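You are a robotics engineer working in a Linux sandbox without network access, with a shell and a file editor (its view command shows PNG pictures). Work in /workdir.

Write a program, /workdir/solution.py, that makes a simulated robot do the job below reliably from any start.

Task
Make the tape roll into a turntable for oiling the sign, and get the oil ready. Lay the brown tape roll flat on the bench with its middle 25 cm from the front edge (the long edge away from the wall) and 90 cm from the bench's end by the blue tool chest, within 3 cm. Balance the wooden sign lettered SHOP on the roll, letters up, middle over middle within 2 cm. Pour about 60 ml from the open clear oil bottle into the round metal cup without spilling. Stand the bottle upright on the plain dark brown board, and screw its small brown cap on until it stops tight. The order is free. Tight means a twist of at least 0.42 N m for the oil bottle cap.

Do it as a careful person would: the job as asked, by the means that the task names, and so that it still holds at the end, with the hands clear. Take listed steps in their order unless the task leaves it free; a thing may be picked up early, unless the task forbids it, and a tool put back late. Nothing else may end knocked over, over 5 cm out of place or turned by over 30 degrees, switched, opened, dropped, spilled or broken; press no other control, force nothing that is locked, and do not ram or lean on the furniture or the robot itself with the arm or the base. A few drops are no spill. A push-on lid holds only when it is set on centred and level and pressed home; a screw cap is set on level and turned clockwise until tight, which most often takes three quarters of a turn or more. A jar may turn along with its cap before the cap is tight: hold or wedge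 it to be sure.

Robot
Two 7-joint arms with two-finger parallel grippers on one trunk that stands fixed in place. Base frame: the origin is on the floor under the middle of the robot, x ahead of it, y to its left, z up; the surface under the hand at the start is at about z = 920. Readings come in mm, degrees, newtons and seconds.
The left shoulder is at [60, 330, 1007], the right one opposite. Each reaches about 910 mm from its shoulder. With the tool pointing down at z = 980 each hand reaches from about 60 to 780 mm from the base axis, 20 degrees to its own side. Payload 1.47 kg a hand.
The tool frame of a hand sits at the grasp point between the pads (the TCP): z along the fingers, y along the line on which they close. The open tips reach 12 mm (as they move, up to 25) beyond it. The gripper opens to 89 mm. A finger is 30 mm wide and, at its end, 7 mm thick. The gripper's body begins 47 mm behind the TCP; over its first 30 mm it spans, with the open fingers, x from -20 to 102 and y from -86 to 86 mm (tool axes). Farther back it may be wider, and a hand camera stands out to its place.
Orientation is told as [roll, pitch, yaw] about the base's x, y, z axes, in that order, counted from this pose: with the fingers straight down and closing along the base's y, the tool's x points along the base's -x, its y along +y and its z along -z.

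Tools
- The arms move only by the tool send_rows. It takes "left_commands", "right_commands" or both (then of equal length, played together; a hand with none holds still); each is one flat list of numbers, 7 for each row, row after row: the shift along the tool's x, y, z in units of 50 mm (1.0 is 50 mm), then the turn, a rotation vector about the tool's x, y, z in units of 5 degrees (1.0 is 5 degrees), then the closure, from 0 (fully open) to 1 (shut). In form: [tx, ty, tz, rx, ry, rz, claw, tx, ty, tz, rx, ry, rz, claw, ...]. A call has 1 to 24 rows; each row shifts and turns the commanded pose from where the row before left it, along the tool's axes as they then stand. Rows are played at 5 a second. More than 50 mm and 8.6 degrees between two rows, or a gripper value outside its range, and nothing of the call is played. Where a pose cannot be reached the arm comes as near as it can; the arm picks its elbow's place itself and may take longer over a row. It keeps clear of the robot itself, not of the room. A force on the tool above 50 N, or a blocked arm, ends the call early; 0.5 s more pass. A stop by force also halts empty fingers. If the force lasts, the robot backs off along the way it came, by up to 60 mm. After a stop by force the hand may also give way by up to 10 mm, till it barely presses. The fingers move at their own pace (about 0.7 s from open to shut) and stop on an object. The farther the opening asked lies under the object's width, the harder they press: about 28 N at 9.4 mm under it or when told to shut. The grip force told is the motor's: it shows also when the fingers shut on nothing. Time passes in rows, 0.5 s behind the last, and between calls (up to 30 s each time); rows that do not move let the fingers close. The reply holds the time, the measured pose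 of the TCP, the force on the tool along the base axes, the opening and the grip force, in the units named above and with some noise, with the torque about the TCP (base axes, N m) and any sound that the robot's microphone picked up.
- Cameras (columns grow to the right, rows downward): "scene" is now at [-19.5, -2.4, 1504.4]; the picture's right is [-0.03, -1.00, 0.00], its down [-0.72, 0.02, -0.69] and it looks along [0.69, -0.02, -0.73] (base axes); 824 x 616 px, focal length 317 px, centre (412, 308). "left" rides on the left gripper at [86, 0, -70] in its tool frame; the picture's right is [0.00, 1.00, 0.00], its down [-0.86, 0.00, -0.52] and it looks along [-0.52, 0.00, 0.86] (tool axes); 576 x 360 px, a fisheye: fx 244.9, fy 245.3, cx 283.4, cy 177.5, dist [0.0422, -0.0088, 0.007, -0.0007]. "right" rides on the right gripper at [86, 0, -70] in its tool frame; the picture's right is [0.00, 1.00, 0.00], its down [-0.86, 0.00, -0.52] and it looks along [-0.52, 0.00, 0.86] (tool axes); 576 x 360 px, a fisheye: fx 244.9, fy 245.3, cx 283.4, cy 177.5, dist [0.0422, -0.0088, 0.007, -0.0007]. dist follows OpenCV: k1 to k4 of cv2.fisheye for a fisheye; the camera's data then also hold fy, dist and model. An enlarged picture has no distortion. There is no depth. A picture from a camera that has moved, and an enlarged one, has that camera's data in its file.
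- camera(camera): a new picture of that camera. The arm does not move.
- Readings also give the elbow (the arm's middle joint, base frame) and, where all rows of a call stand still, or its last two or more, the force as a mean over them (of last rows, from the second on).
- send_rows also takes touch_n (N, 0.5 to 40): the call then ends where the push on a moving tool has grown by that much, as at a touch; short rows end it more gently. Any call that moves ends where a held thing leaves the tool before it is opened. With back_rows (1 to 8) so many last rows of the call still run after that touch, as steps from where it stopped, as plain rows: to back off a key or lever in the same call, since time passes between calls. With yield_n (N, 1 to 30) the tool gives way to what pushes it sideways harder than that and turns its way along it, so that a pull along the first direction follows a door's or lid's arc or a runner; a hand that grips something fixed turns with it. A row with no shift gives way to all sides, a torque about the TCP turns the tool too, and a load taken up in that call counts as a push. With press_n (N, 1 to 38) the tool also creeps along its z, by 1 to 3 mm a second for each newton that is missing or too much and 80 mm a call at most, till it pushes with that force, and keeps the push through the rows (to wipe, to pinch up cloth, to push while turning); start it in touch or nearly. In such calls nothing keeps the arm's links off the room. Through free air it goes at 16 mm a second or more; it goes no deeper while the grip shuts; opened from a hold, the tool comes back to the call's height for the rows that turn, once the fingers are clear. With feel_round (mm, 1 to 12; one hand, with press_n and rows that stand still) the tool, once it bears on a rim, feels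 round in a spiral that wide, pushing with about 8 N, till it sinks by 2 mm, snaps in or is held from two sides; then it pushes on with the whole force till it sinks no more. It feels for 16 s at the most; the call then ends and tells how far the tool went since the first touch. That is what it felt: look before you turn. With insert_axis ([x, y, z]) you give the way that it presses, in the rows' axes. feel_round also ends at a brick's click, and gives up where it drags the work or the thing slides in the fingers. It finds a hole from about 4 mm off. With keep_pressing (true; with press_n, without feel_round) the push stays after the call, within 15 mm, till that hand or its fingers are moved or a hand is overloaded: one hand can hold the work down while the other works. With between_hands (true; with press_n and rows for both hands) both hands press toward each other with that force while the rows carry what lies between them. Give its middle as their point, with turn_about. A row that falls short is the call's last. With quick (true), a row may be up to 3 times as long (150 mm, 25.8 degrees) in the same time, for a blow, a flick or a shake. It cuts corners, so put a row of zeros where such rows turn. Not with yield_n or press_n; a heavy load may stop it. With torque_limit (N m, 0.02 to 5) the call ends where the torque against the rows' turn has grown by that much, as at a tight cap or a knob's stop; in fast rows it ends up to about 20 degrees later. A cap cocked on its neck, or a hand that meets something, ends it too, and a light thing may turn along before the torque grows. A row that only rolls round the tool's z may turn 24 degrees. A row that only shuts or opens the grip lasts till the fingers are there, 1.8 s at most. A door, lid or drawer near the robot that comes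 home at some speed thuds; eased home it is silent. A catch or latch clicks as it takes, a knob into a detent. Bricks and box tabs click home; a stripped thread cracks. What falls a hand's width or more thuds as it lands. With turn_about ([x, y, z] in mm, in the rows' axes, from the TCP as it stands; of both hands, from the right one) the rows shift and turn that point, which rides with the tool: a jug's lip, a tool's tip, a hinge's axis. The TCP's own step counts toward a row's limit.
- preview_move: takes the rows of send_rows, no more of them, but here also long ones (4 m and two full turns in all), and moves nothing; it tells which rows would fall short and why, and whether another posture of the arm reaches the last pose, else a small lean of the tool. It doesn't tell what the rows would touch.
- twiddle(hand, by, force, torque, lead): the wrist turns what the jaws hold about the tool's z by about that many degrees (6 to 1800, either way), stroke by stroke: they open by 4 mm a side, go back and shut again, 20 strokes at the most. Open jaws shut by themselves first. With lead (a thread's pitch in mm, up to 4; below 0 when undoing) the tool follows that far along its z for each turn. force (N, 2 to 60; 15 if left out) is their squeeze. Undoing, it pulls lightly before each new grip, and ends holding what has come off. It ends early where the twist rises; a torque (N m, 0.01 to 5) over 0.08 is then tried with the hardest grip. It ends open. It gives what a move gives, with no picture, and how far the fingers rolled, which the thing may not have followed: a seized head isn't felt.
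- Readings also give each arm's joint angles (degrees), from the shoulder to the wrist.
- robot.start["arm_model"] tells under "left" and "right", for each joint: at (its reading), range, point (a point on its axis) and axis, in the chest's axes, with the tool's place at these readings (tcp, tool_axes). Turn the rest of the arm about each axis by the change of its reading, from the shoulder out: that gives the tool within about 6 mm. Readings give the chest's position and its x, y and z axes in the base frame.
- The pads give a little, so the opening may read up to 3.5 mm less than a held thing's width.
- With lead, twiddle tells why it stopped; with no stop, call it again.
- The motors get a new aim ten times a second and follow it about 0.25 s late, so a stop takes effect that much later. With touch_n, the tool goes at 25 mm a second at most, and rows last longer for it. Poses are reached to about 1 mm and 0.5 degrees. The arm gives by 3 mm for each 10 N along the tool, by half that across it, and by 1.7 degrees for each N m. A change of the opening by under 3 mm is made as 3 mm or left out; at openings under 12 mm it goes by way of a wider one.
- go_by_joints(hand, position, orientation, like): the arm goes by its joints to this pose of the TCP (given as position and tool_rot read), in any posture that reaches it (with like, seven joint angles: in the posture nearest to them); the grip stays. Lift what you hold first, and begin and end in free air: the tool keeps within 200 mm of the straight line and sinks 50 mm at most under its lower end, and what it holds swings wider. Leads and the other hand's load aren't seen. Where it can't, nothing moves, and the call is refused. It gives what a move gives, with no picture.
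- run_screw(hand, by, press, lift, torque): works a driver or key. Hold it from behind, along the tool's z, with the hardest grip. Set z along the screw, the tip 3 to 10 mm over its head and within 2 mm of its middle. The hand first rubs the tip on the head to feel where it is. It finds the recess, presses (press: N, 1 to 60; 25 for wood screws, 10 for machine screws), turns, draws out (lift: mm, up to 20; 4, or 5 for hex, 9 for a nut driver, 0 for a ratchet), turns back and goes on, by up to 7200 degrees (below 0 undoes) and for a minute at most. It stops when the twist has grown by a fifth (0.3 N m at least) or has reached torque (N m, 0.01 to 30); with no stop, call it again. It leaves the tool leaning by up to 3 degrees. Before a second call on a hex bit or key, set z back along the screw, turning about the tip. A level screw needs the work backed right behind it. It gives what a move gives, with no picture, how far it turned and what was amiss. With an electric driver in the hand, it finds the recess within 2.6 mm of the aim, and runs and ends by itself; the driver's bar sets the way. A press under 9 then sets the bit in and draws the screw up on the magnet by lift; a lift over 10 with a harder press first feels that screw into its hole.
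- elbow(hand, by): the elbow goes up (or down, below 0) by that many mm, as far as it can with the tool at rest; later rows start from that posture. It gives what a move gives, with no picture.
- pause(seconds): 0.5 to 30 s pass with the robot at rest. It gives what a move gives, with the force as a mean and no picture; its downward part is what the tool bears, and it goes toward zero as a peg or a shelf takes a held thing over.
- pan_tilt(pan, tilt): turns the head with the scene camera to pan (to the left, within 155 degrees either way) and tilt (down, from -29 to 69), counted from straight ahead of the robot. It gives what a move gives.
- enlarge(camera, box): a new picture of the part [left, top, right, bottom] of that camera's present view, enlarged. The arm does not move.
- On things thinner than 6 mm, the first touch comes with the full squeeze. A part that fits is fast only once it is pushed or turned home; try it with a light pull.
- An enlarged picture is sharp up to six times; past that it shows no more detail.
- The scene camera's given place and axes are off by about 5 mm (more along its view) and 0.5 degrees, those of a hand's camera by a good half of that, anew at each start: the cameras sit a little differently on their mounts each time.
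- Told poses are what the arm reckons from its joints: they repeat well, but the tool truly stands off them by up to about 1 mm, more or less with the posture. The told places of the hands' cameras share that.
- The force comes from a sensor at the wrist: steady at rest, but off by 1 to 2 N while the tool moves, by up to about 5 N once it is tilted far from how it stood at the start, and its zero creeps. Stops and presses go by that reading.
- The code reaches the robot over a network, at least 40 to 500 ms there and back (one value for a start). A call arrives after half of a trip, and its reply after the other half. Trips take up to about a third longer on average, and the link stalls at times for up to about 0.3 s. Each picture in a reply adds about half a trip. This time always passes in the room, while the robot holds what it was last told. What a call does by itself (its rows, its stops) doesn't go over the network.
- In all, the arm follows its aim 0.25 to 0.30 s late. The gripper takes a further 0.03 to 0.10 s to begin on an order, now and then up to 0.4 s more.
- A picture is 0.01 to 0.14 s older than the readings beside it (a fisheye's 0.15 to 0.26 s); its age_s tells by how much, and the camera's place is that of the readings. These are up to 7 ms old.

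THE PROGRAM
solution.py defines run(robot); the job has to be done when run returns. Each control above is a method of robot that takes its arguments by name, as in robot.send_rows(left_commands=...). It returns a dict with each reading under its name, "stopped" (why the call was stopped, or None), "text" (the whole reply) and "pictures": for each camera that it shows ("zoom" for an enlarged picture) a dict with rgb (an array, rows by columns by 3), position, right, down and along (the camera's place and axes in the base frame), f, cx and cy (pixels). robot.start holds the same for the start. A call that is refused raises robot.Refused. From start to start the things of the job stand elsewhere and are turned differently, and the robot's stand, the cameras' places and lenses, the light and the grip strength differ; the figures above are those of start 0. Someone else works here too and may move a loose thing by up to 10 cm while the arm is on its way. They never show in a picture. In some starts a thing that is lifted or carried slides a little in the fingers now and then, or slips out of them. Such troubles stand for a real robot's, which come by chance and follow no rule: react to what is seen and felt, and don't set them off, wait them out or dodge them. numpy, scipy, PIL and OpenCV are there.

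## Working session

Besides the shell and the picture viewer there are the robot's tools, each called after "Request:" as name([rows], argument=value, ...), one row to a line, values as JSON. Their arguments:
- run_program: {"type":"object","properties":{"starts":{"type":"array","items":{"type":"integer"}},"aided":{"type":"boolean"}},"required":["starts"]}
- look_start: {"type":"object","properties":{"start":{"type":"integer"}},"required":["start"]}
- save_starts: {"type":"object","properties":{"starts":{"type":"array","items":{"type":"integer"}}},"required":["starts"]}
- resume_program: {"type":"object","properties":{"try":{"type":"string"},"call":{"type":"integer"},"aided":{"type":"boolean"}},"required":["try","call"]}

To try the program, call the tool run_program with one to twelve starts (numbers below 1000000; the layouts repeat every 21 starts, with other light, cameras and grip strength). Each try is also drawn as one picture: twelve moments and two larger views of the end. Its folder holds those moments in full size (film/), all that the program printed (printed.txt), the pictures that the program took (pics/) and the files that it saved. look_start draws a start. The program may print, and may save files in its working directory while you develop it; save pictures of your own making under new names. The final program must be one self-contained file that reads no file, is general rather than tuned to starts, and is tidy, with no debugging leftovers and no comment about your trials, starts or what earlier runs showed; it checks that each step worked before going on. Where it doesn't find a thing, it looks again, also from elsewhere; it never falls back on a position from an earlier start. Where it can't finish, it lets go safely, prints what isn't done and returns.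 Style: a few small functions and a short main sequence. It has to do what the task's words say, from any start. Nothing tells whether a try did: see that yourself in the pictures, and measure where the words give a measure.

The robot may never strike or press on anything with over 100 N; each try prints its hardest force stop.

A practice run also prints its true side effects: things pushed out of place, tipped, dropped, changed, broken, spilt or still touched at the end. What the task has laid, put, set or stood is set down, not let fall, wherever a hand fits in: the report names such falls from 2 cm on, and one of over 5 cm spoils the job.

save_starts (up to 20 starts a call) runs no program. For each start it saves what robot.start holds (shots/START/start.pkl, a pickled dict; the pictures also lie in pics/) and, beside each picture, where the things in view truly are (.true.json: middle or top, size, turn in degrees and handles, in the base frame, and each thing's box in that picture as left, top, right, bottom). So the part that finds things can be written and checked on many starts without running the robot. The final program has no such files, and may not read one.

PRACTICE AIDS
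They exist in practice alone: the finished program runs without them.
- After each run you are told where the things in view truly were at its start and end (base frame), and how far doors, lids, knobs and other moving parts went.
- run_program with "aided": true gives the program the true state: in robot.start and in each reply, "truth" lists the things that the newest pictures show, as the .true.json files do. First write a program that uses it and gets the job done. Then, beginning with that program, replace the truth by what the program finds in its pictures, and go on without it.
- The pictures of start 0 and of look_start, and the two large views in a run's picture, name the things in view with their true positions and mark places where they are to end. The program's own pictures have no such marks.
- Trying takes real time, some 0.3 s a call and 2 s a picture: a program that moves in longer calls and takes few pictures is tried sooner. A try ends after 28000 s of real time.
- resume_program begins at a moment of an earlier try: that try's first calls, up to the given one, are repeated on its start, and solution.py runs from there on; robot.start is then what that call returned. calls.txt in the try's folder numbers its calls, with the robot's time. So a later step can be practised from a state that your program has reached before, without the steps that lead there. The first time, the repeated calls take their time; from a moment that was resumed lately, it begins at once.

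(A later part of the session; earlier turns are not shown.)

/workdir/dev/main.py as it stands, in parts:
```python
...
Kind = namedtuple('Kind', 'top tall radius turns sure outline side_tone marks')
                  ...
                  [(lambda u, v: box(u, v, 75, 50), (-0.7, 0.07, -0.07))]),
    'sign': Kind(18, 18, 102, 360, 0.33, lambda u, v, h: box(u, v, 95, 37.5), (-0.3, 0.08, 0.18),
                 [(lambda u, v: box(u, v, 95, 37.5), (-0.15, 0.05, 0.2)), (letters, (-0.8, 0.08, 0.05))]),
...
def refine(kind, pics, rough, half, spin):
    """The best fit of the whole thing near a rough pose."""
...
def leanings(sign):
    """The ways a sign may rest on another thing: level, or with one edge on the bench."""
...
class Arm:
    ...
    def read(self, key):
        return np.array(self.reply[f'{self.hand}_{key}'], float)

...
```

```bash
cd /workdir && cat dev/wrap.py && cat dev/t5.py && cat dev/ds.py dev/io_.py dev/mont.py dev/lay.py
```

```text
# ---------------- development wrapper ----------------
import pickle, time as _time, traceback
_NAMES={'tape':'tape roll','sign':'engraved shop sign','bottle':'finishing oil bottle','capped bottle':'finishing oil bottle','cup':'oil cup','board':'walnut blank','cap':'oil bottle cap'}
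_f=None
def dbg(*a):
    global _f
    if _f is None: _f=open('debug.txt','w')
    with np.printoptions(precision=1,suppress=True,linewidth=250): print(*a,file=_f,flush=True)
class Log:
    def __init__(s,robot): s.robot=robot; s.start=robot.start; s.Refused=robot.Refused; s.truth={}; s.n=0; s.t=0; s.note(robot.start,'start',{})
    def note(s,r,name,kw):
        for t in r.get('truth',[]):
            o=s.truth.get(t['name']); s.truth[t['name']]=t
            if o and 'centre' in t and np.linalg.norm(np.subtract(o['centre'],t['centre']))>1.5: dbg('      T',t['name'],t['centre'],t.get('yaw'),t.get('tilt'))
        extra=[l for l in r['text'].split('\n') if not l.startswith(('left_','right_','time','chest','head','left joints','right joints','the enl','stops so','taken')) and 'times; it has' not in l]
        h=kw.get('hand') or ('left' if 'left_commands' in kw else 'right' if 'right_commands' in kw else None)
        if h: dbg('   ',s.n,name[:4],h[0],r['time'],*[str(r.get(h+'_'+k)).replace(', ',' ') for k in('position','tool_rot','ft_force','finger_gap')],np.round(r[h+'_joint angles']).astype(int),'e',int(r[h+'_elbow'][2]),extra or '')
        elif extra: dbg('   ',s.n,name,extra)
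    def __getattr__(s,name):
        def f(**kw):
            s.n+=1
            try: r=getattr(s.robot,name)(**kw)
            except s.Refused as e: dbg('   ',s.n,name,'REFUSED',e,kw); raise
            s.note(r,name,kw); return r
        return f
_run,_find,_level,_print=run,find,oil_level,print
def find(name,pics,centre,half):
    t0=_time.process_time(); k=KINDS[name]; f=_find(name,pics,centre,half); t=LOG.truth.get(_NAMES[name])
    dbg('  F',LOG.n,name,'hand' if pics[0].get('model') else 'head',*((f.place,f.yaw,'%.2f'%f.score,f.tilt if f.tilt.any() else '') if f else ('NONE',centre)),*(('err',f.place[:2]-t['centre'][:2]) if f and t else ()),'%.1fs'%(_time.process_time()-t0))
    return f
def oil_level(pic,cup):
    l=_level(pic,cup); dbg('  level',LOG.n,'%.2f'%l); return l
def print(*a,**k):
    if 'file' not in k: dbg('#',LOG.n,*a)
    _print(*a,**k)
_mb=measure_bench
def measure_bench(job):
    _mb(job); top=LOG.truth.get('bench wing top'); dbg('goal',job.goal,job.front,top and job.goal[:2]-top['top'][:2]+(235,270))
def run(robot):
    global LOG
    LOG=Log.__new__(Log); LOG.__init__(robot)
    try: _run(LOG)
    except Exception: dbg(traceback.format_exc()); raise
import sys,time; sys.path.insert(0,'/workdir/dev')
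from ds import *; from main import *
np.set_printoptions(precision=1,suppress=True,linewidth=200)
for d in sel('corner','left'):
    pic=load(d['file']); top=d['bench']['top']
    f=edge_points(pic,grid((290,560,BENCH),(170,110),2)[:,::4].swapaxes(0,1)); fr=np.median(f[:,0])
    e=edge_points(pic,grid((fr+130,780,BENCH),(100,200),2)[::4,::-1])
    print(len(f),np.percentile(f[:,0]-top[0]+485,[0,20,50,80,100]),len(e),np.percentile(e[:,1]-top[1]-630,[0,20,50,80,100]))
for n,tag,zm in (('cap','cap near',0),('sign','sign near',0),('sign','sign put',0),('sign','end',1),('bottle','bottle front scene',1),('capped bottle','capped scene',1),('capped bottle','capped',0),('bottle','neck',0)):
    print(n,tag,end=': '); t0=time.time()
    for d in sel(tag,None,bool(zm)):
        if 'start0' in d['run']: continue
        t=d['truth'][n.split()[-1]]; c=np.array([*t['centre'][:2],920 if tag not in('sign put','end') else 955])
        f=find(n,[load(d['file'])],c+[10,-8,0],110)
        print(*((f.place-t['centre']+[0,0,t['size'][2]/2],'%.2f'%f.score,f.tilt if f.tilt.any() else '') if f else ['NONE']),end=' ')
    print('%.1fs'%((time.time()-t0)/7))
import pickle, glob, os, sys, numpy as np
sys.path.insert(0,'/workdir/dev')
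from io_ import load
def dataset(run):
    data=pickle.load(open(run+'/data.pkl','rb'))
    files=sorted(f for f in glob.glob(run+'/pics/*.png') if not os.path.basename(f).startswith('000'))
    for d,f in zip(data,files): d['file']=f; d['run']=run
    return data
RUNS=sorted(r for r in glob.glob('/workdir/runs/009_*'))
ALL=[d for r in RUNS for d in dataset(r) if 'file' in d]
def sel(tag=None,cam=None,zoom=None):
    return [d for d in ALL if (tag is None or d['tag']==tag) and (cam is None or d['cam']==cam) and (zoom is None or d['zoom']==zoom)]
import json, cv2, numpy as np
def load(f):
    f=f.replace('.png','').replace('.json','')
    d=json.load(open(f+'.json')); d={k:(np.array(v) if isinstance(v,list) else v) for k,v in d.items()}
    d['rgb']=cv2.imread(f+'.png')[...,::-1].copy(); return d
import sys, cv2, numpy as np
def mont(files, out, cols=2, w=824):
    ims=[]
    for f in files:
        im = cv2.imread(f) if isinstance(f,str) else f
        im = cv2.resize(im,(w,int(round(im.shape[0]*w/im.shape[1]))),interpolation=cv2.INTER_AREA)
        if isinstance(f,str): cv2.putText(im,f.split('/')[-1],(4,14),0,0.45,(0,255,255),1)
        ims.append(im)
    rows=[]
    for i in range(0,len(ims),cols):
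        g=ims[i:i+cols]; h=max(x.shape[0] for x in g)
        g=[np.pad(x,((0,h-x.shape[0]),(0,0),(0,0))) for x in g]
        while len(g)<cols: g.append(np.zeros_like(g[0]))
        rows.append(np.hstack(g))
    cv2.imwrite(out,np.vstack(rows))
if __name__=='__main__':
    mont(sys.argv[4:], sys.argv[1], int(sys.argv[2]), int(sys.argv[3]))
import json,glob,pickle,numpy as np,cv2,sys
def layout(s):
    T={}
    for f in glob.glob(f'/workdir/shots/{s}/pics/*.true.json'):
        j=json.load(open(f)); j=j if isinstance(j,list) else j.get('things',j)
        for t in j:
            if 'size' in t: T[t['name']]=t
    return T
if __name__=='__main__':
    sys.path.insert(0,'/workdir/dev'); from mont import mont
    ALL={}
    for s in range(19):
        T=layout(s); top=np.array(T['bench wing top']['top'])
        for n,t in T.items():
            if 'centre' in t: ALL.setdefault(n,[]).append((*(np.array(t['centre'])-top),*t['size'],t.get('yaw',0)))
    for n,v in ALL.items():
        v=np.array(v); 
        if abs(v[:,0]).min()<460 and abs(v[:,1]).min()<700 and -5<v[0,2]<200 and v[:,0].min()<150: print(n,len(v),v[0].round().tolist(),np.ptp(v[:,:2],axis=0))
    ims=[]
    for s in range(19):
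        T=layout(s); top=np.array(T['bench wing top']['top']); im=np.full((260,400,3),255,np.uint8)
        px=lambda p:(int(200-p[1]/3),int(260-(p[0]-180)/3))
        cv2.line(im,px((top[0]-485,600)),px((top[0]-485,-600)),(0,0,0),1)
        cv2.circle(im,px((top[0]-235,top[1]-270)),12,(0,200,0),1)
        col={'tape roll':(0,120,120),'engraved shop sign':(0,180,255),'finishing oil bottle':(0,0,255),'oil cup':(255,0,0),'walnut blank':(0,40,90),'oil bottle cap':(255,0,255)}
        for n,t in T.items():
            if 'centre' not in t or not 915<t['centre'][2]<1100: continue
            c=col.get(n,(170,170,170))
            if n in('tape roll','finishing oil bottle','oil cup','oil bottle cap'): cv2.circle(im,px(t['centre']),int(t['size'][0]/6),c,2)
            else:
                a=np.radians(t.get('yaw',0)); u=np.array([np.cos(a),np.sin(a)]); v=np.array([-u[1],u[0]])
                cv2.polylines(im,[np.array([px(t['centre'][:2]+i*u*t['size'][0]/2+j*v*t['size'][1]/2) for i,j in((1,1),(1,-1),(-1,-1),(-1,1))])],True,c,2 if n in col else 1)
        cv2.putText(im,str(s),(4,250),0,.6,(0,0,0),1); cv2.rectangle(im,(0,0),(399,259),(0,0,0),1); ims.append(im)
    mont(ims,'/tmp/m.png',4,400)
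```

```bash
cd /workdir && sed -n 268,535p dev/main.py
```

```text
            place = at_height(sign.place, BENCH + half * np.sin(np.radians(abs(angle))))
            yield sign._replace(place=place, tilt=angle * unit(sign.yaw + axis))


def find(name, pics, centre, half):
    """The thing as the pictures show it within half of the centre, or None."""
    kind = KINDS[name]
    step = np.clip(kind.radius / 25, 1.25, 2.5)
    places, scores, yaws = match(kind, pics, centre, half, step, np.arange(0, kind.turns, 6), False)
    fits = []
    for _ in range(6 if kind.radius < 30 else 3):
        peak = scores.argmax()
        scores[np.linalg.norm(places - places[peak], axis=1) < 20] = -1
        fits.append(refine(kind, pics, Thing(places[peak], yaws[peak]), kind.radius / 5 + 3, 4.5))
    best = max(fits, key=lambda fit: fit.score)
    if name == 'sign' and 0.1 < best.score < kind.sure + 0.05:
        best = max([best] + [refine(kind, pics, pose, 60, 7.5) for pose in leanings(best)], key=lambda fit: fit.score)
    return best if best.score > kind.sure else None


def edge_points(pic, points):
    """In each row of a grid that leads from the floor onto the bench, the point where the bench begins."""
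    view = sample([pic], points, 2)
    wooden = likeness(view * (0.3, 1, 1), (0, 0, 0))
    rise = gaussian_filter1d(np.where(np.isnan(view[..., 0]), np.nan, wooden), 2, axis=1, order=1)
    rise = np.nan_to_num(rise)
    return np.array([row[r.argmax()] for row, r in zip(points, rise) if r.max() > 0.06]).reshape(-1, 3)


def oil_level(pic, cup):
    """Height of the oil's edge on the far wall of the cup."""
    heights = np.arange(8, 52, 0.1)
    around = unit(polar(cup - pic['position'])[1] + np.linspace(-50, 50, 90))
    wall = cup + around * (39.8 + heights[:, None, None] / 6.3) + heights[:, None, None] * UP
    rise = 10 * gaussian_filter1d(sample([pic], wall) @ (1, 0, -1), 6, axis=0, order=1)
    edge = np.nan_to_num(rise).clip(-0.05, 0.15).mean(1)
    require(edge.max() > 0.085, 'the oil in the cup cannot be seen')
    return np.average(heights, weights=(edge - 0.6 * edge.max()).clip(0) * (abs(heights - heights[edge.argmax()]) < 2))


class Arm:
    """One arm, with what it holds. The foot is the place of that thing in tool axes."""

    def __init__(self, robot, hand):
        self.robot, self.hand, self.reply = robot, hand, robot.start
        self.opening, self.held, self.origin, self.load, self.foot = OPEN, None, None, None, np.zeros(3)

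    def read(self, key):
        return np.array(self.reply[f'{self.hand}_{key}'], float)

    @property
    def position(self):
        return self.read('position')

    @property
    def axes(self):
        return Rotation.from_euler('xyz', self.read('tool_rot'), degrees=True).as_matrix() @ DOWNWARD

    @property
    def place(self):
        return self.position + self.axes @ self.foot

    @property
    def yaw(self):
        """The tool's turn about the upright, counted so that it never jumps within the wrist's range."""
        bearing = self.polar(self.position)[1] + (0 if self.hand == 'right' else 120)
        return bearing - (bearing - polar(self.axes[:, 1])[1] + 90) % 360

    def polar(self, place):
        return polar(place - SHOULDER[self.hand])

    def aim_at(self, name):
        height = GRIPS[name][1]
        self.foot = height * UP if self.hand == 'right' else lean(0, 30).T @ (8, 0, -height)

    def pose(self, place, yaw):
        """Position and axes of the tool that put the foot at this place."""
        axes = lean(yaw, 30) if self.hand == 'left' else from_above(place + self.foot, yaw)
        return place - axes @ self.foot, axes

    def points(self, place, yaw, opening):
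        position, axes = self.pose(place, yaw)
        outline = np.vstack([hand_outline(opening), self.load]) if self.held else hand_outline(opening)
        return position + outline @ axes.T

    def send(self, poses, step=30, **options):
        """Go through the poses in straight lines; gives why the arm was stopped, or None."""
        rows, position, axes = [], self.position, self.axes
        for goal, goal_axes in poses:
            turn = Rotation.from_matrix(axes.T @ goal_axes).as_rotvec(degrees=True)
            count = int(max(np.linalg.norm(goal - position) / step, np.linalg.norm(turn) / 8)) + 1
            for _ in range(count):
                rows.append([*(axes.T @ (goal - position) / count / 50), *(turn / count / 5), 1 - self.opening / OPEN])
                axes = axes @ turned(turn / count)
            position = goal
        for first in range(0, len(rows), 24):
            commands = np.ravel(rows[first:first + 24]).tolist()
            self.reply = self.robot.send_rows(**{f'{self.hand}_commands': commands}, **options)
            if self.reply['stopped']:
                return self.reply['stopped']
        return None

    def move(self, *poses, step=30):
        stopped = self.send(poses, step)
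        require(not stopped, f'the {self.hand} arm was stopped: {stopped}')
        require(np.linalg.norm(self.position - poses[-1][0]) < 12, f'the {self.hand} arm fell short')

    def feel(self, pose, step=5):
        """Go gently towards a pose until something is touched; gives the distance left."""
        self.send([pose], step, touch_n=3)
        return np.linalg.norm(self.position - pose[0])

    def grip(self, opening):
        self.opening = opening
        self.send([(self.position, self.axes)])

    def swing(self, position, yaw, pitch):
        """Go by the joints through free air, into an elbow-up posture."""
        bearing = self.polar(position)[1]
        if pitch < 90:
            like = [-bearing - 25, 0, 0, 120, 60, 70, 60]
        else:
            sense = 1 if self.hand == 'right' else -1
            like = [sense * bearing, 0, 0, 90, 0, 90, sense * ((bearing - yaw) % 360 - 180)]
        orientation = Rotation.from_matrix(lean(yaw, pitch) @ DOWNWARD).as_euler('xyz', degrees=True)
        self.reply = self.robot.go_by_joints(hand=self.hand, position=[float(v) for v in position],
                                             orientation=orientation.tolist(), like=[float(v) for v in like])
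        require(not self.reply['stopped'], f'the {self.hand} arm was stopped: {self.reply["stopped"]}')

    def travel(self, position, yaw, height=BENCH + 235):
        """Take the right hand, pointing down, over everything to a position."""
        start, start_yaw = self.position, self.yaw
        way = [(position, yaw)]
        if apart(start, position) > 25 or abs(yaw - start_yaw) > 10:
            way = [(at_height(start + t * (position - start), height), start_yaw + t * (yaw - start_yaw))
                   for t in np.linspace(0, 1, 7)] + way
        self.move(*[(p, from_above(p, y)) for p, y in way], step=40)

    def rise(self):
        """Withdraw the empty hand upwards from whatever it is near."""
        yaw, place = self.yaw, self.place
        if self.position[2] > BENCH + 230:
            return
        if self.hand == 'left':
            self.move(*[self.pose(place - back * unit(yaw) + up * UP, yaw) for back, up in APPROACH[-2::-1]])
        else:
            top = at_height(self.position, BENCH + 235)
            self.move(self.pose(place + 40 * UP, yaw), (top, from_above(top, yaw)))

    def park(self):
        self.rise()
        spot, yaw, pitch = ((420, 520, 1230), -70, 30) if self.hand == 'left' else ((300, -560, 1230), -130, 90)
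        if np.linalg.norm(self.position - spot) > 10:
            self.swing(np.array(spot), yaw, pitch)

    def picture(self):
        return self.robot.camera(camera=self.hand)['pictures'][self.hand]

    def holds(self):
        return abs(self.read('finger_gap') - GRIPS[self.held][2]) < 4


# The left hand's way to the bottle: how far behind and above its grasp
APPROACH = ((90, 215), (67, 52), (22, 12), (0, 0))


class Job:
    """What is known of the bench, and the moves that the steps are made of."""

    def __init__(self, robot):
        self.robot, self.left, self.right = robot, Arm(robot, 'left'), Arm(robot, 'right')
        self.things, self.bottle, self.blocked = {}, 'bottle', []
        self.head_error, self.hand_error = np.zeros(3), np.zeros(3)
        self.wide = self.goal = self.front = self.first_level = None

    # Looking

    def zoom(self, centre, radius):
        """The head camera's enlarged picture of a region."""
        half = np.clip(radius * self.wide['f'] / np.linalg.norm(centre - self.wide['position']), 69, 400)
        half, size = half * np.array([1, 0.75]), self.wide['rgb'].shape[1::-1]
        middle = np.clip(project(self.wide, centre), half, size - half)
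        box = np.concatenate([middle - half, middle + half]).astype(int).tolist()
        pic = self.robot.enlarge(camera='scene', box=box)['pictures']['zoom']
        return swung(pic, pic['position'], self.head_error)

    def glance(self, name, place, half=120):
        """Look for a thing near a place with the head camera."""
        pic = self.zoom(place + KINDS[name].top * 0.7 * UP, half + KINDS[name].radius + 20)
        return find(name, [pic], place, half)

    def note(self, name, pics):
        """Look for a thing in the pictures, first where it last was."""
        last = self.things.get(name)
        found = last and find(name, pics, last.place, 120) or find(name, pics, WORK_MIDDLE, WORK_HALF)
        if found:
            self.things[name] = found
        return found

    def survey(self):
        """Look over the bench with the head camera; gives the loose things that it doesn't show."""
        pics = [self.zoom(WORK_MIDDLE + (-40, side, 40), 360) for side in (280, -220)]
        names = ['cup', 'board', 'tape', 'sign', self.bottle] + ['cap'] * (self.bottle == 'bottle')
        return [name for name in names if name not in (self.left.held, self.right.held) and not self.note(name, pics)]

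    def search(self):
        """Survey the bench, and look with the right hand from above for what the head doesn't see."""
        missing = self.survey()
        for x, y, yaw in ((400, -120, -90), (480, -250, -200), (400, 50, -180)):
            if missing:
                self.right.swing(np.array([x, y, 1230]), yaw, 90)
                pics = [self.right.picture()]
                missing = [name for name in missing if not self.note(name, pics)]
        self.right.park()
        for name in missing:
            self.things.pop(name, None)

    def known(self, name):
        require(name in self.things, f'the {name} was not found')
        return self.things[name]

    def others(self, *names):
        things = {name: thing for name, thing in self.things.items() if name not in names}
        if self.left.held and self.left.held not in names:
            things['left hand'] = Thing(self.left.place, self.left.yaw)
        return things

    def settled(self, name, look):
        """Look again and again until a thing is seen twice at one place."""
        last = None
        for _ in range(7):
            found = look()
            if found:
                self.things[name] = found
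                if last and apart(found.place, last.place) < 2.5:
                    return found
            last = found
        raise Trouble(f'the {name} was not seen at rest')

    def watch(self, name):
        return self.settled(name, lambda: self.glance(name, self.known(name).place))

    def look_down(self, name, yaw, half=120):
        """Look at a thing with the right hand, from a set height straight above it."""
        place = self.known(name).place
        self.right.travel(place + (KINDS[name].top + 75) * UP, yaw)
        found = find(name, [self.right.picture()], place, half)
        return found and found._replace(place=found.place - self.right.axes @ self.hand_error)

    def sight(self, name):
        return self.settled(name, lambda: self.look_down(name, self.grasp_yaw(name)))

    # Choosing where there is room

    def top_yaw(self, place, options, opening, things, liked):
        """The room and yaw of the right hand's best grasp from above at a place."""
        bearing = self.right.polar(place)[1]
        yaws = bearing - (bearing - np.array(options)) % 360
        yaws = yaws[abs(bearing - 180 - yaws) < 160]
        free = room(np.array([self.right.points(place, yaw, opening) for yaw in yaws]), things)
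        best = np.argmax(np.minimum(free, 25) - 0.04 * abs(yaws - liked))
        return free[best], yaws[best]

    def grasp_yaw(self, name):
        thing = self.known(name)
        self.right.aim_at(name)
        options = (thing.yaw, thing.yaw + 180) if name == 'sign' else np.arange(0, 360, 10)
        free, yaw = self.top_yaw(thing.place, options, GRIPS[name][0], self.others(name), self.right.yaw)
```

```bash
cd /workdir && sed -n 535,560p dev/main.py; wc -l dev/main.py; ls runs/009_start12 runs/009_start12/pics | head -50
```

```text
        free, yaw = self.top_yaw(thing.place, options, GRIPS[name][0], self.others(name), self.right.yaw)
        require(free > -3, f'there is no room for the hand at the {name}')
        return yaw

    def side_yaw(self, place, things):
        """The room and yaw of the left hand's best grasp from the side at a place."""
        distance, bearing = self.left.polar(place)
        liked = bearing - np.interp(distance, (300, 500, 650, 800, 850), (105, 75, 60, 42, 35))
        yaws = liked + np.linspace(-1, 1, 17) * np.interp(distance, (500, 850), (32, 6))
        free = np.min([room(np.array([self.left.points(place - back * unit(yaw) + up * UP, yaw, OPEN)
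                                      for yaw in yaws]), things) for back, up in APPROACH[1:]], 0)
        tried = sum(30 * (abs(yaws - yaw) < 12) for yaw in self.blocked)
        best = np.argmax(np.minimum(free, 20) - 0.1 * abs(yaws - liked) - tried)
        return free[best], yaws[best]

    def capping_spot(self):
        """Place and yaw at which the left hand can hold the bottle while the right fetches the cap."""
        things, cap = self.others('bottle'), self.known('cap')
        self.right.aim_at('cap')
        spots = []
        for place in grid((self.front + 165, 20, BENCH), (100, 160), 20).reshape(-1, 3):
            standing = room(underside('bottle', Thing(place)), things)
            if standing < MARGIN or self.right.polar(place)[0] > 570:
                continue
            beside, yaw = self.side_yaw(place, things)
            around = {**self.others('bottle', 'cap'), 'bottle': Thing(place), 'left hand': Thing(place, yaw)}
889 dev/main.py
runs/009_start12:
calls.txt
data.pkl
film
film.png
pics
printed.txt
solution.py

runs/009_start12/pics:
000_left.json
000_left.png
000_right.json
000_right.png
000_scene.json
000_scene.png
004_left.json
004_left.png
008_scene.json
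008_scene.png
009_zoom.json
009_zoom.png
010_zoom.json
010_zoom.png
011_zoom.json
011_zoom.png
012_zoom.json
012_zoom.png
014_left.json
014_left.png
015_zoom.json
015_zoom.png
018_left.json
018_left.png
020_left.json
020_left.png
021_zoom.json
021_zoom.png
026_left.json
026_left.png
034_left.json
034_left.png
035_zoom.json
035_zoom.png
038_zoom.json
038_zoom.png
043_left.json
043_left.png
052_left.json
052_left.png
```

```bash
cd /workdir && python - <<'E'
s=open('dev/main.py').read()
s=s.replace("""    if name == 'sign' and 0.1 < best.score < kind.sure + 0.05:
        best = max([best] + [refine(kind, pics, pose, 60, 7.5) for pose in leanings(best)], key=lambda fit: fit.score)
""","""    if name == 'sign' and 0.1 < best.score < kind.sure + 0.05:
        fits = [best] + [refine(kind, pics, pose, 60, 7.5) for pose in leanings(best)]
        best = max(fits, key=lambda fit: fit.score - 0.07 * fit.tilt.any())
""")
s=s.replace("'sign': Kind(18, 18, 102, 360, 0.33,","'sign': Kind(18, 18, 102, 360, 0.3,")
s=s.replace("kind.sure + 0.05:","kind.sure + 0.08:")
open('dev/main.py','w').write(s)
E
cat dev/main.py dev/wrap.py > solution.py; python -c "import solution"
```

```text
(no output)
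```

Request:
run_program(starts=[0,1,11], aided=true)

```text
start 0: the program ran to its end; ended at 898 s after 466 calls; force stops 0; side effects: none; picture: runs/010_start0/film.png
truly, at the start (base frame, mm): tape roll middle [371.0, -196.0, 937.0], turned 95.0 degrees; bench wing top top [820.0, 130.0, 920.0], turned -90.0 degrees; engraved shop sign middle [751.0, -344.0, 929.0], turned -90.0 degrees; finishing oil bottle middle [692.0, -133.0, 1004.0], turned 15.0 degrees; oil cup middle [482.0, 329.0, 950.0], turned 3.0 degrees; walnut blank middle [675.0, 54.0, 929.0], turned 4.0 degrees; oil bottle cap middle [450.0, -60.0, 928.0], turned -90.0 degrees; sanding block middle [685.0, 255.0, 935.0], turned -18.0 degrees
truly, at the end (base frame, mm): tape roll middle [588.0, -141.0, 937.0], turned 95.0 degrees; bench wing top top [820.0, 130.0, 920.0], turned -90.0 degrees; engraved shop sign middle [586.0, -139.0, 964.0], turned -90.0 degrees; finishing oil bottle middle [520.0, 40.0, 1004.0], turned 1.0 degrees; oil cup middle [482.0, 329.0, 950.0], turned 3.0 degrees; walnut blank middle [675.0, 54.0, 929.0], turned 4.0 degrees; rubber stamp middle [650.0, 475.0, 959.0], turned -78.0 degrees; job card middle [660.0, 620.0, 920.0], turned -97.0 degrees; sponge middle [675.0, 365.0, 936.0]
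measure_bench done 
find_things done 
pour_oil: the cup was not seen at rest
pour_oil: the cup was not seen at rest
pour_oil: the cup was not seen at rest
pour_oil: the cup was not seen at rest
pour_oil done 58 ml
put_cap_on done 
tighten_cap done 
stand_on_board: the capped bottle slipped
stand_on_board: the board was not seen at rest
stand_on_board: the board was not seen at rest
stand_on_board: the board was not seen at rest
stand_on_board: the board was not seen at rest
lay_tape done 
balance_sign done 
Not done: stand on board

start 1: the program ran to its end; ended at 573 s after 353 calls; force stops 0; side effects: none; picture: runs/010_start1/film.png
truly, at the start (base frame, mm): tape roll middle [380.0, -229.0, 937.0], turned 2.0 degrees; bench wing top top [770.0, 180.0, 920.0], turned -90.0 degrees; engraved shop sign middle [596.0, -304.0, 929.0], turned -90.0 degrees; finishing oil bottle middle [412.0, -115.0, 1004.0], turned 153.0 degrees; oil cup middle [470.0, 414.0, 950.0], turned 22.0 degrees; walnut blank middle [599.0, 80.0, 929.0], turned -68.0 degrees; oil bottle cap middle [400.0, -10.0, 928.0], turned -90.0 degrees; sanding block middle [635.0, 305.0, 935.0], turned -18.0 degrees
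truly, at the end (base frame, mm): tape roll middle [530.0, -91.0, 937.0], turned 2.0 degrees; bench wing top top [770.0, 180.0, 920.0], turned -90.0 degrees; engraved shop sign middle [530.0, -90.0, 964.0], turned -80.0 degrees; finishing oil bottle middle [471.0, 54.0, 1004.0], turned 170.0 degrees; oil cup middle [470.0, 414.0, 950.0], turned 22.0 degrees; walnut blank middle [599.0, 80.0, 929.0], turned -68.0 degrees; rubber stamp middle [600.0, 525.0, 959.0], turned -78.0 degrees; sponge middle [625.0, 415.0, 936.0]; job card middle [610.0, 670.0, 920.0], turned -97.0 degrees; bench brush middle [735.0, 440.0, 959.0], turned -88.0 degrees; sanding block middle [635.0, 305.0, 935.0], turned -18.0 degrees
measure_bench done 
find_things done 
pour_oil done 65 ml
put_cap_on done 
tighten_cap done 
stand_on_board: the board was not seen at rest
stand_on_board: the board was not seen at rest
stand_on_board: the board was not seen at rest
stand_on_board: the board was not seen at rest
stand_on_board: the board was not seen at rest
lay_tape done 
balance_sign done 
Not done: stand on board

start 11: the program ran to its end; ended at 560 s after 333 calls; force stops 0; side effects: none; picture: runs/010_start11/film.png
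truly, at the start (base frame, mm): tape roll middle [353.0, -252.0, 937.0], turned 173.0 degrees; bench wing top top [770.0, 180.0, 920.0], turned -90.0 degrees; engraved shop sign middle [708.0, -142.0, 929.0], turned -90.0 degrees; finishing oil bottle middle [374.0, 188.0, 1004.0], turned 46.0 degrees; oil cup middle [395.0, 363.0, 950.0], turned -120.0 degrees; walnut blank middle [674.0, 131.0, 929.0], turned -88.0 degrees; oil bottle cap middle [400.0, -10.0, 928.0], turned -90.0 degrees; sanding block middle [635.0, 305.0, 935.0], turned -18.0 degrees
truly, at the end (base frame, mm): tape roll middle [532.0, -87.0, 937.0], turned 173.0 degrees; bench wing top top [770.0, 180.0, 920.0], turned -90.0 degrees; engraved shop sign middle [532.0, -84.0, 964.0], turned -100.0 degrees; finishing oil bottle middle [470.0, 61.0, 1004.0], turned 56.0 degrees; oil cup middle [395.0, 363.0, 950.0], turned -120.0 degrees; walnut blank middle [674.0, 131.0, 929.0], turned -88.0 degrees; rubber stamp middle [600.0, 525.0, 959.0], turned -78.0 degrees; sponge middle [625.0, 415.0, 936.0]; job card middle [610.0, 670.0, 920.0], turned -97.0 degrees; bench brush middle [735.0, 440.0, 959.0], turned -88.0 degrees; sanding block middle [635.0, 305.0, 935.0], turned -18.0 degrees
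measure_bench done 
find_things done 
pour_oil done 54 ml
put_cap_on done 
tighten_cap done 
stand_on_board: the board was not seen at rest
stand_on_board: the board was not seen at rest
stand_on_board: the board was not seen at rest
stand_on_board: the board was not seen at rest
stand_on_board: the board was not seen at rest
lay_tape done 
balance_sign: the fingers came down on something at the sign
balance_sign done 
Not done: stand on board
```

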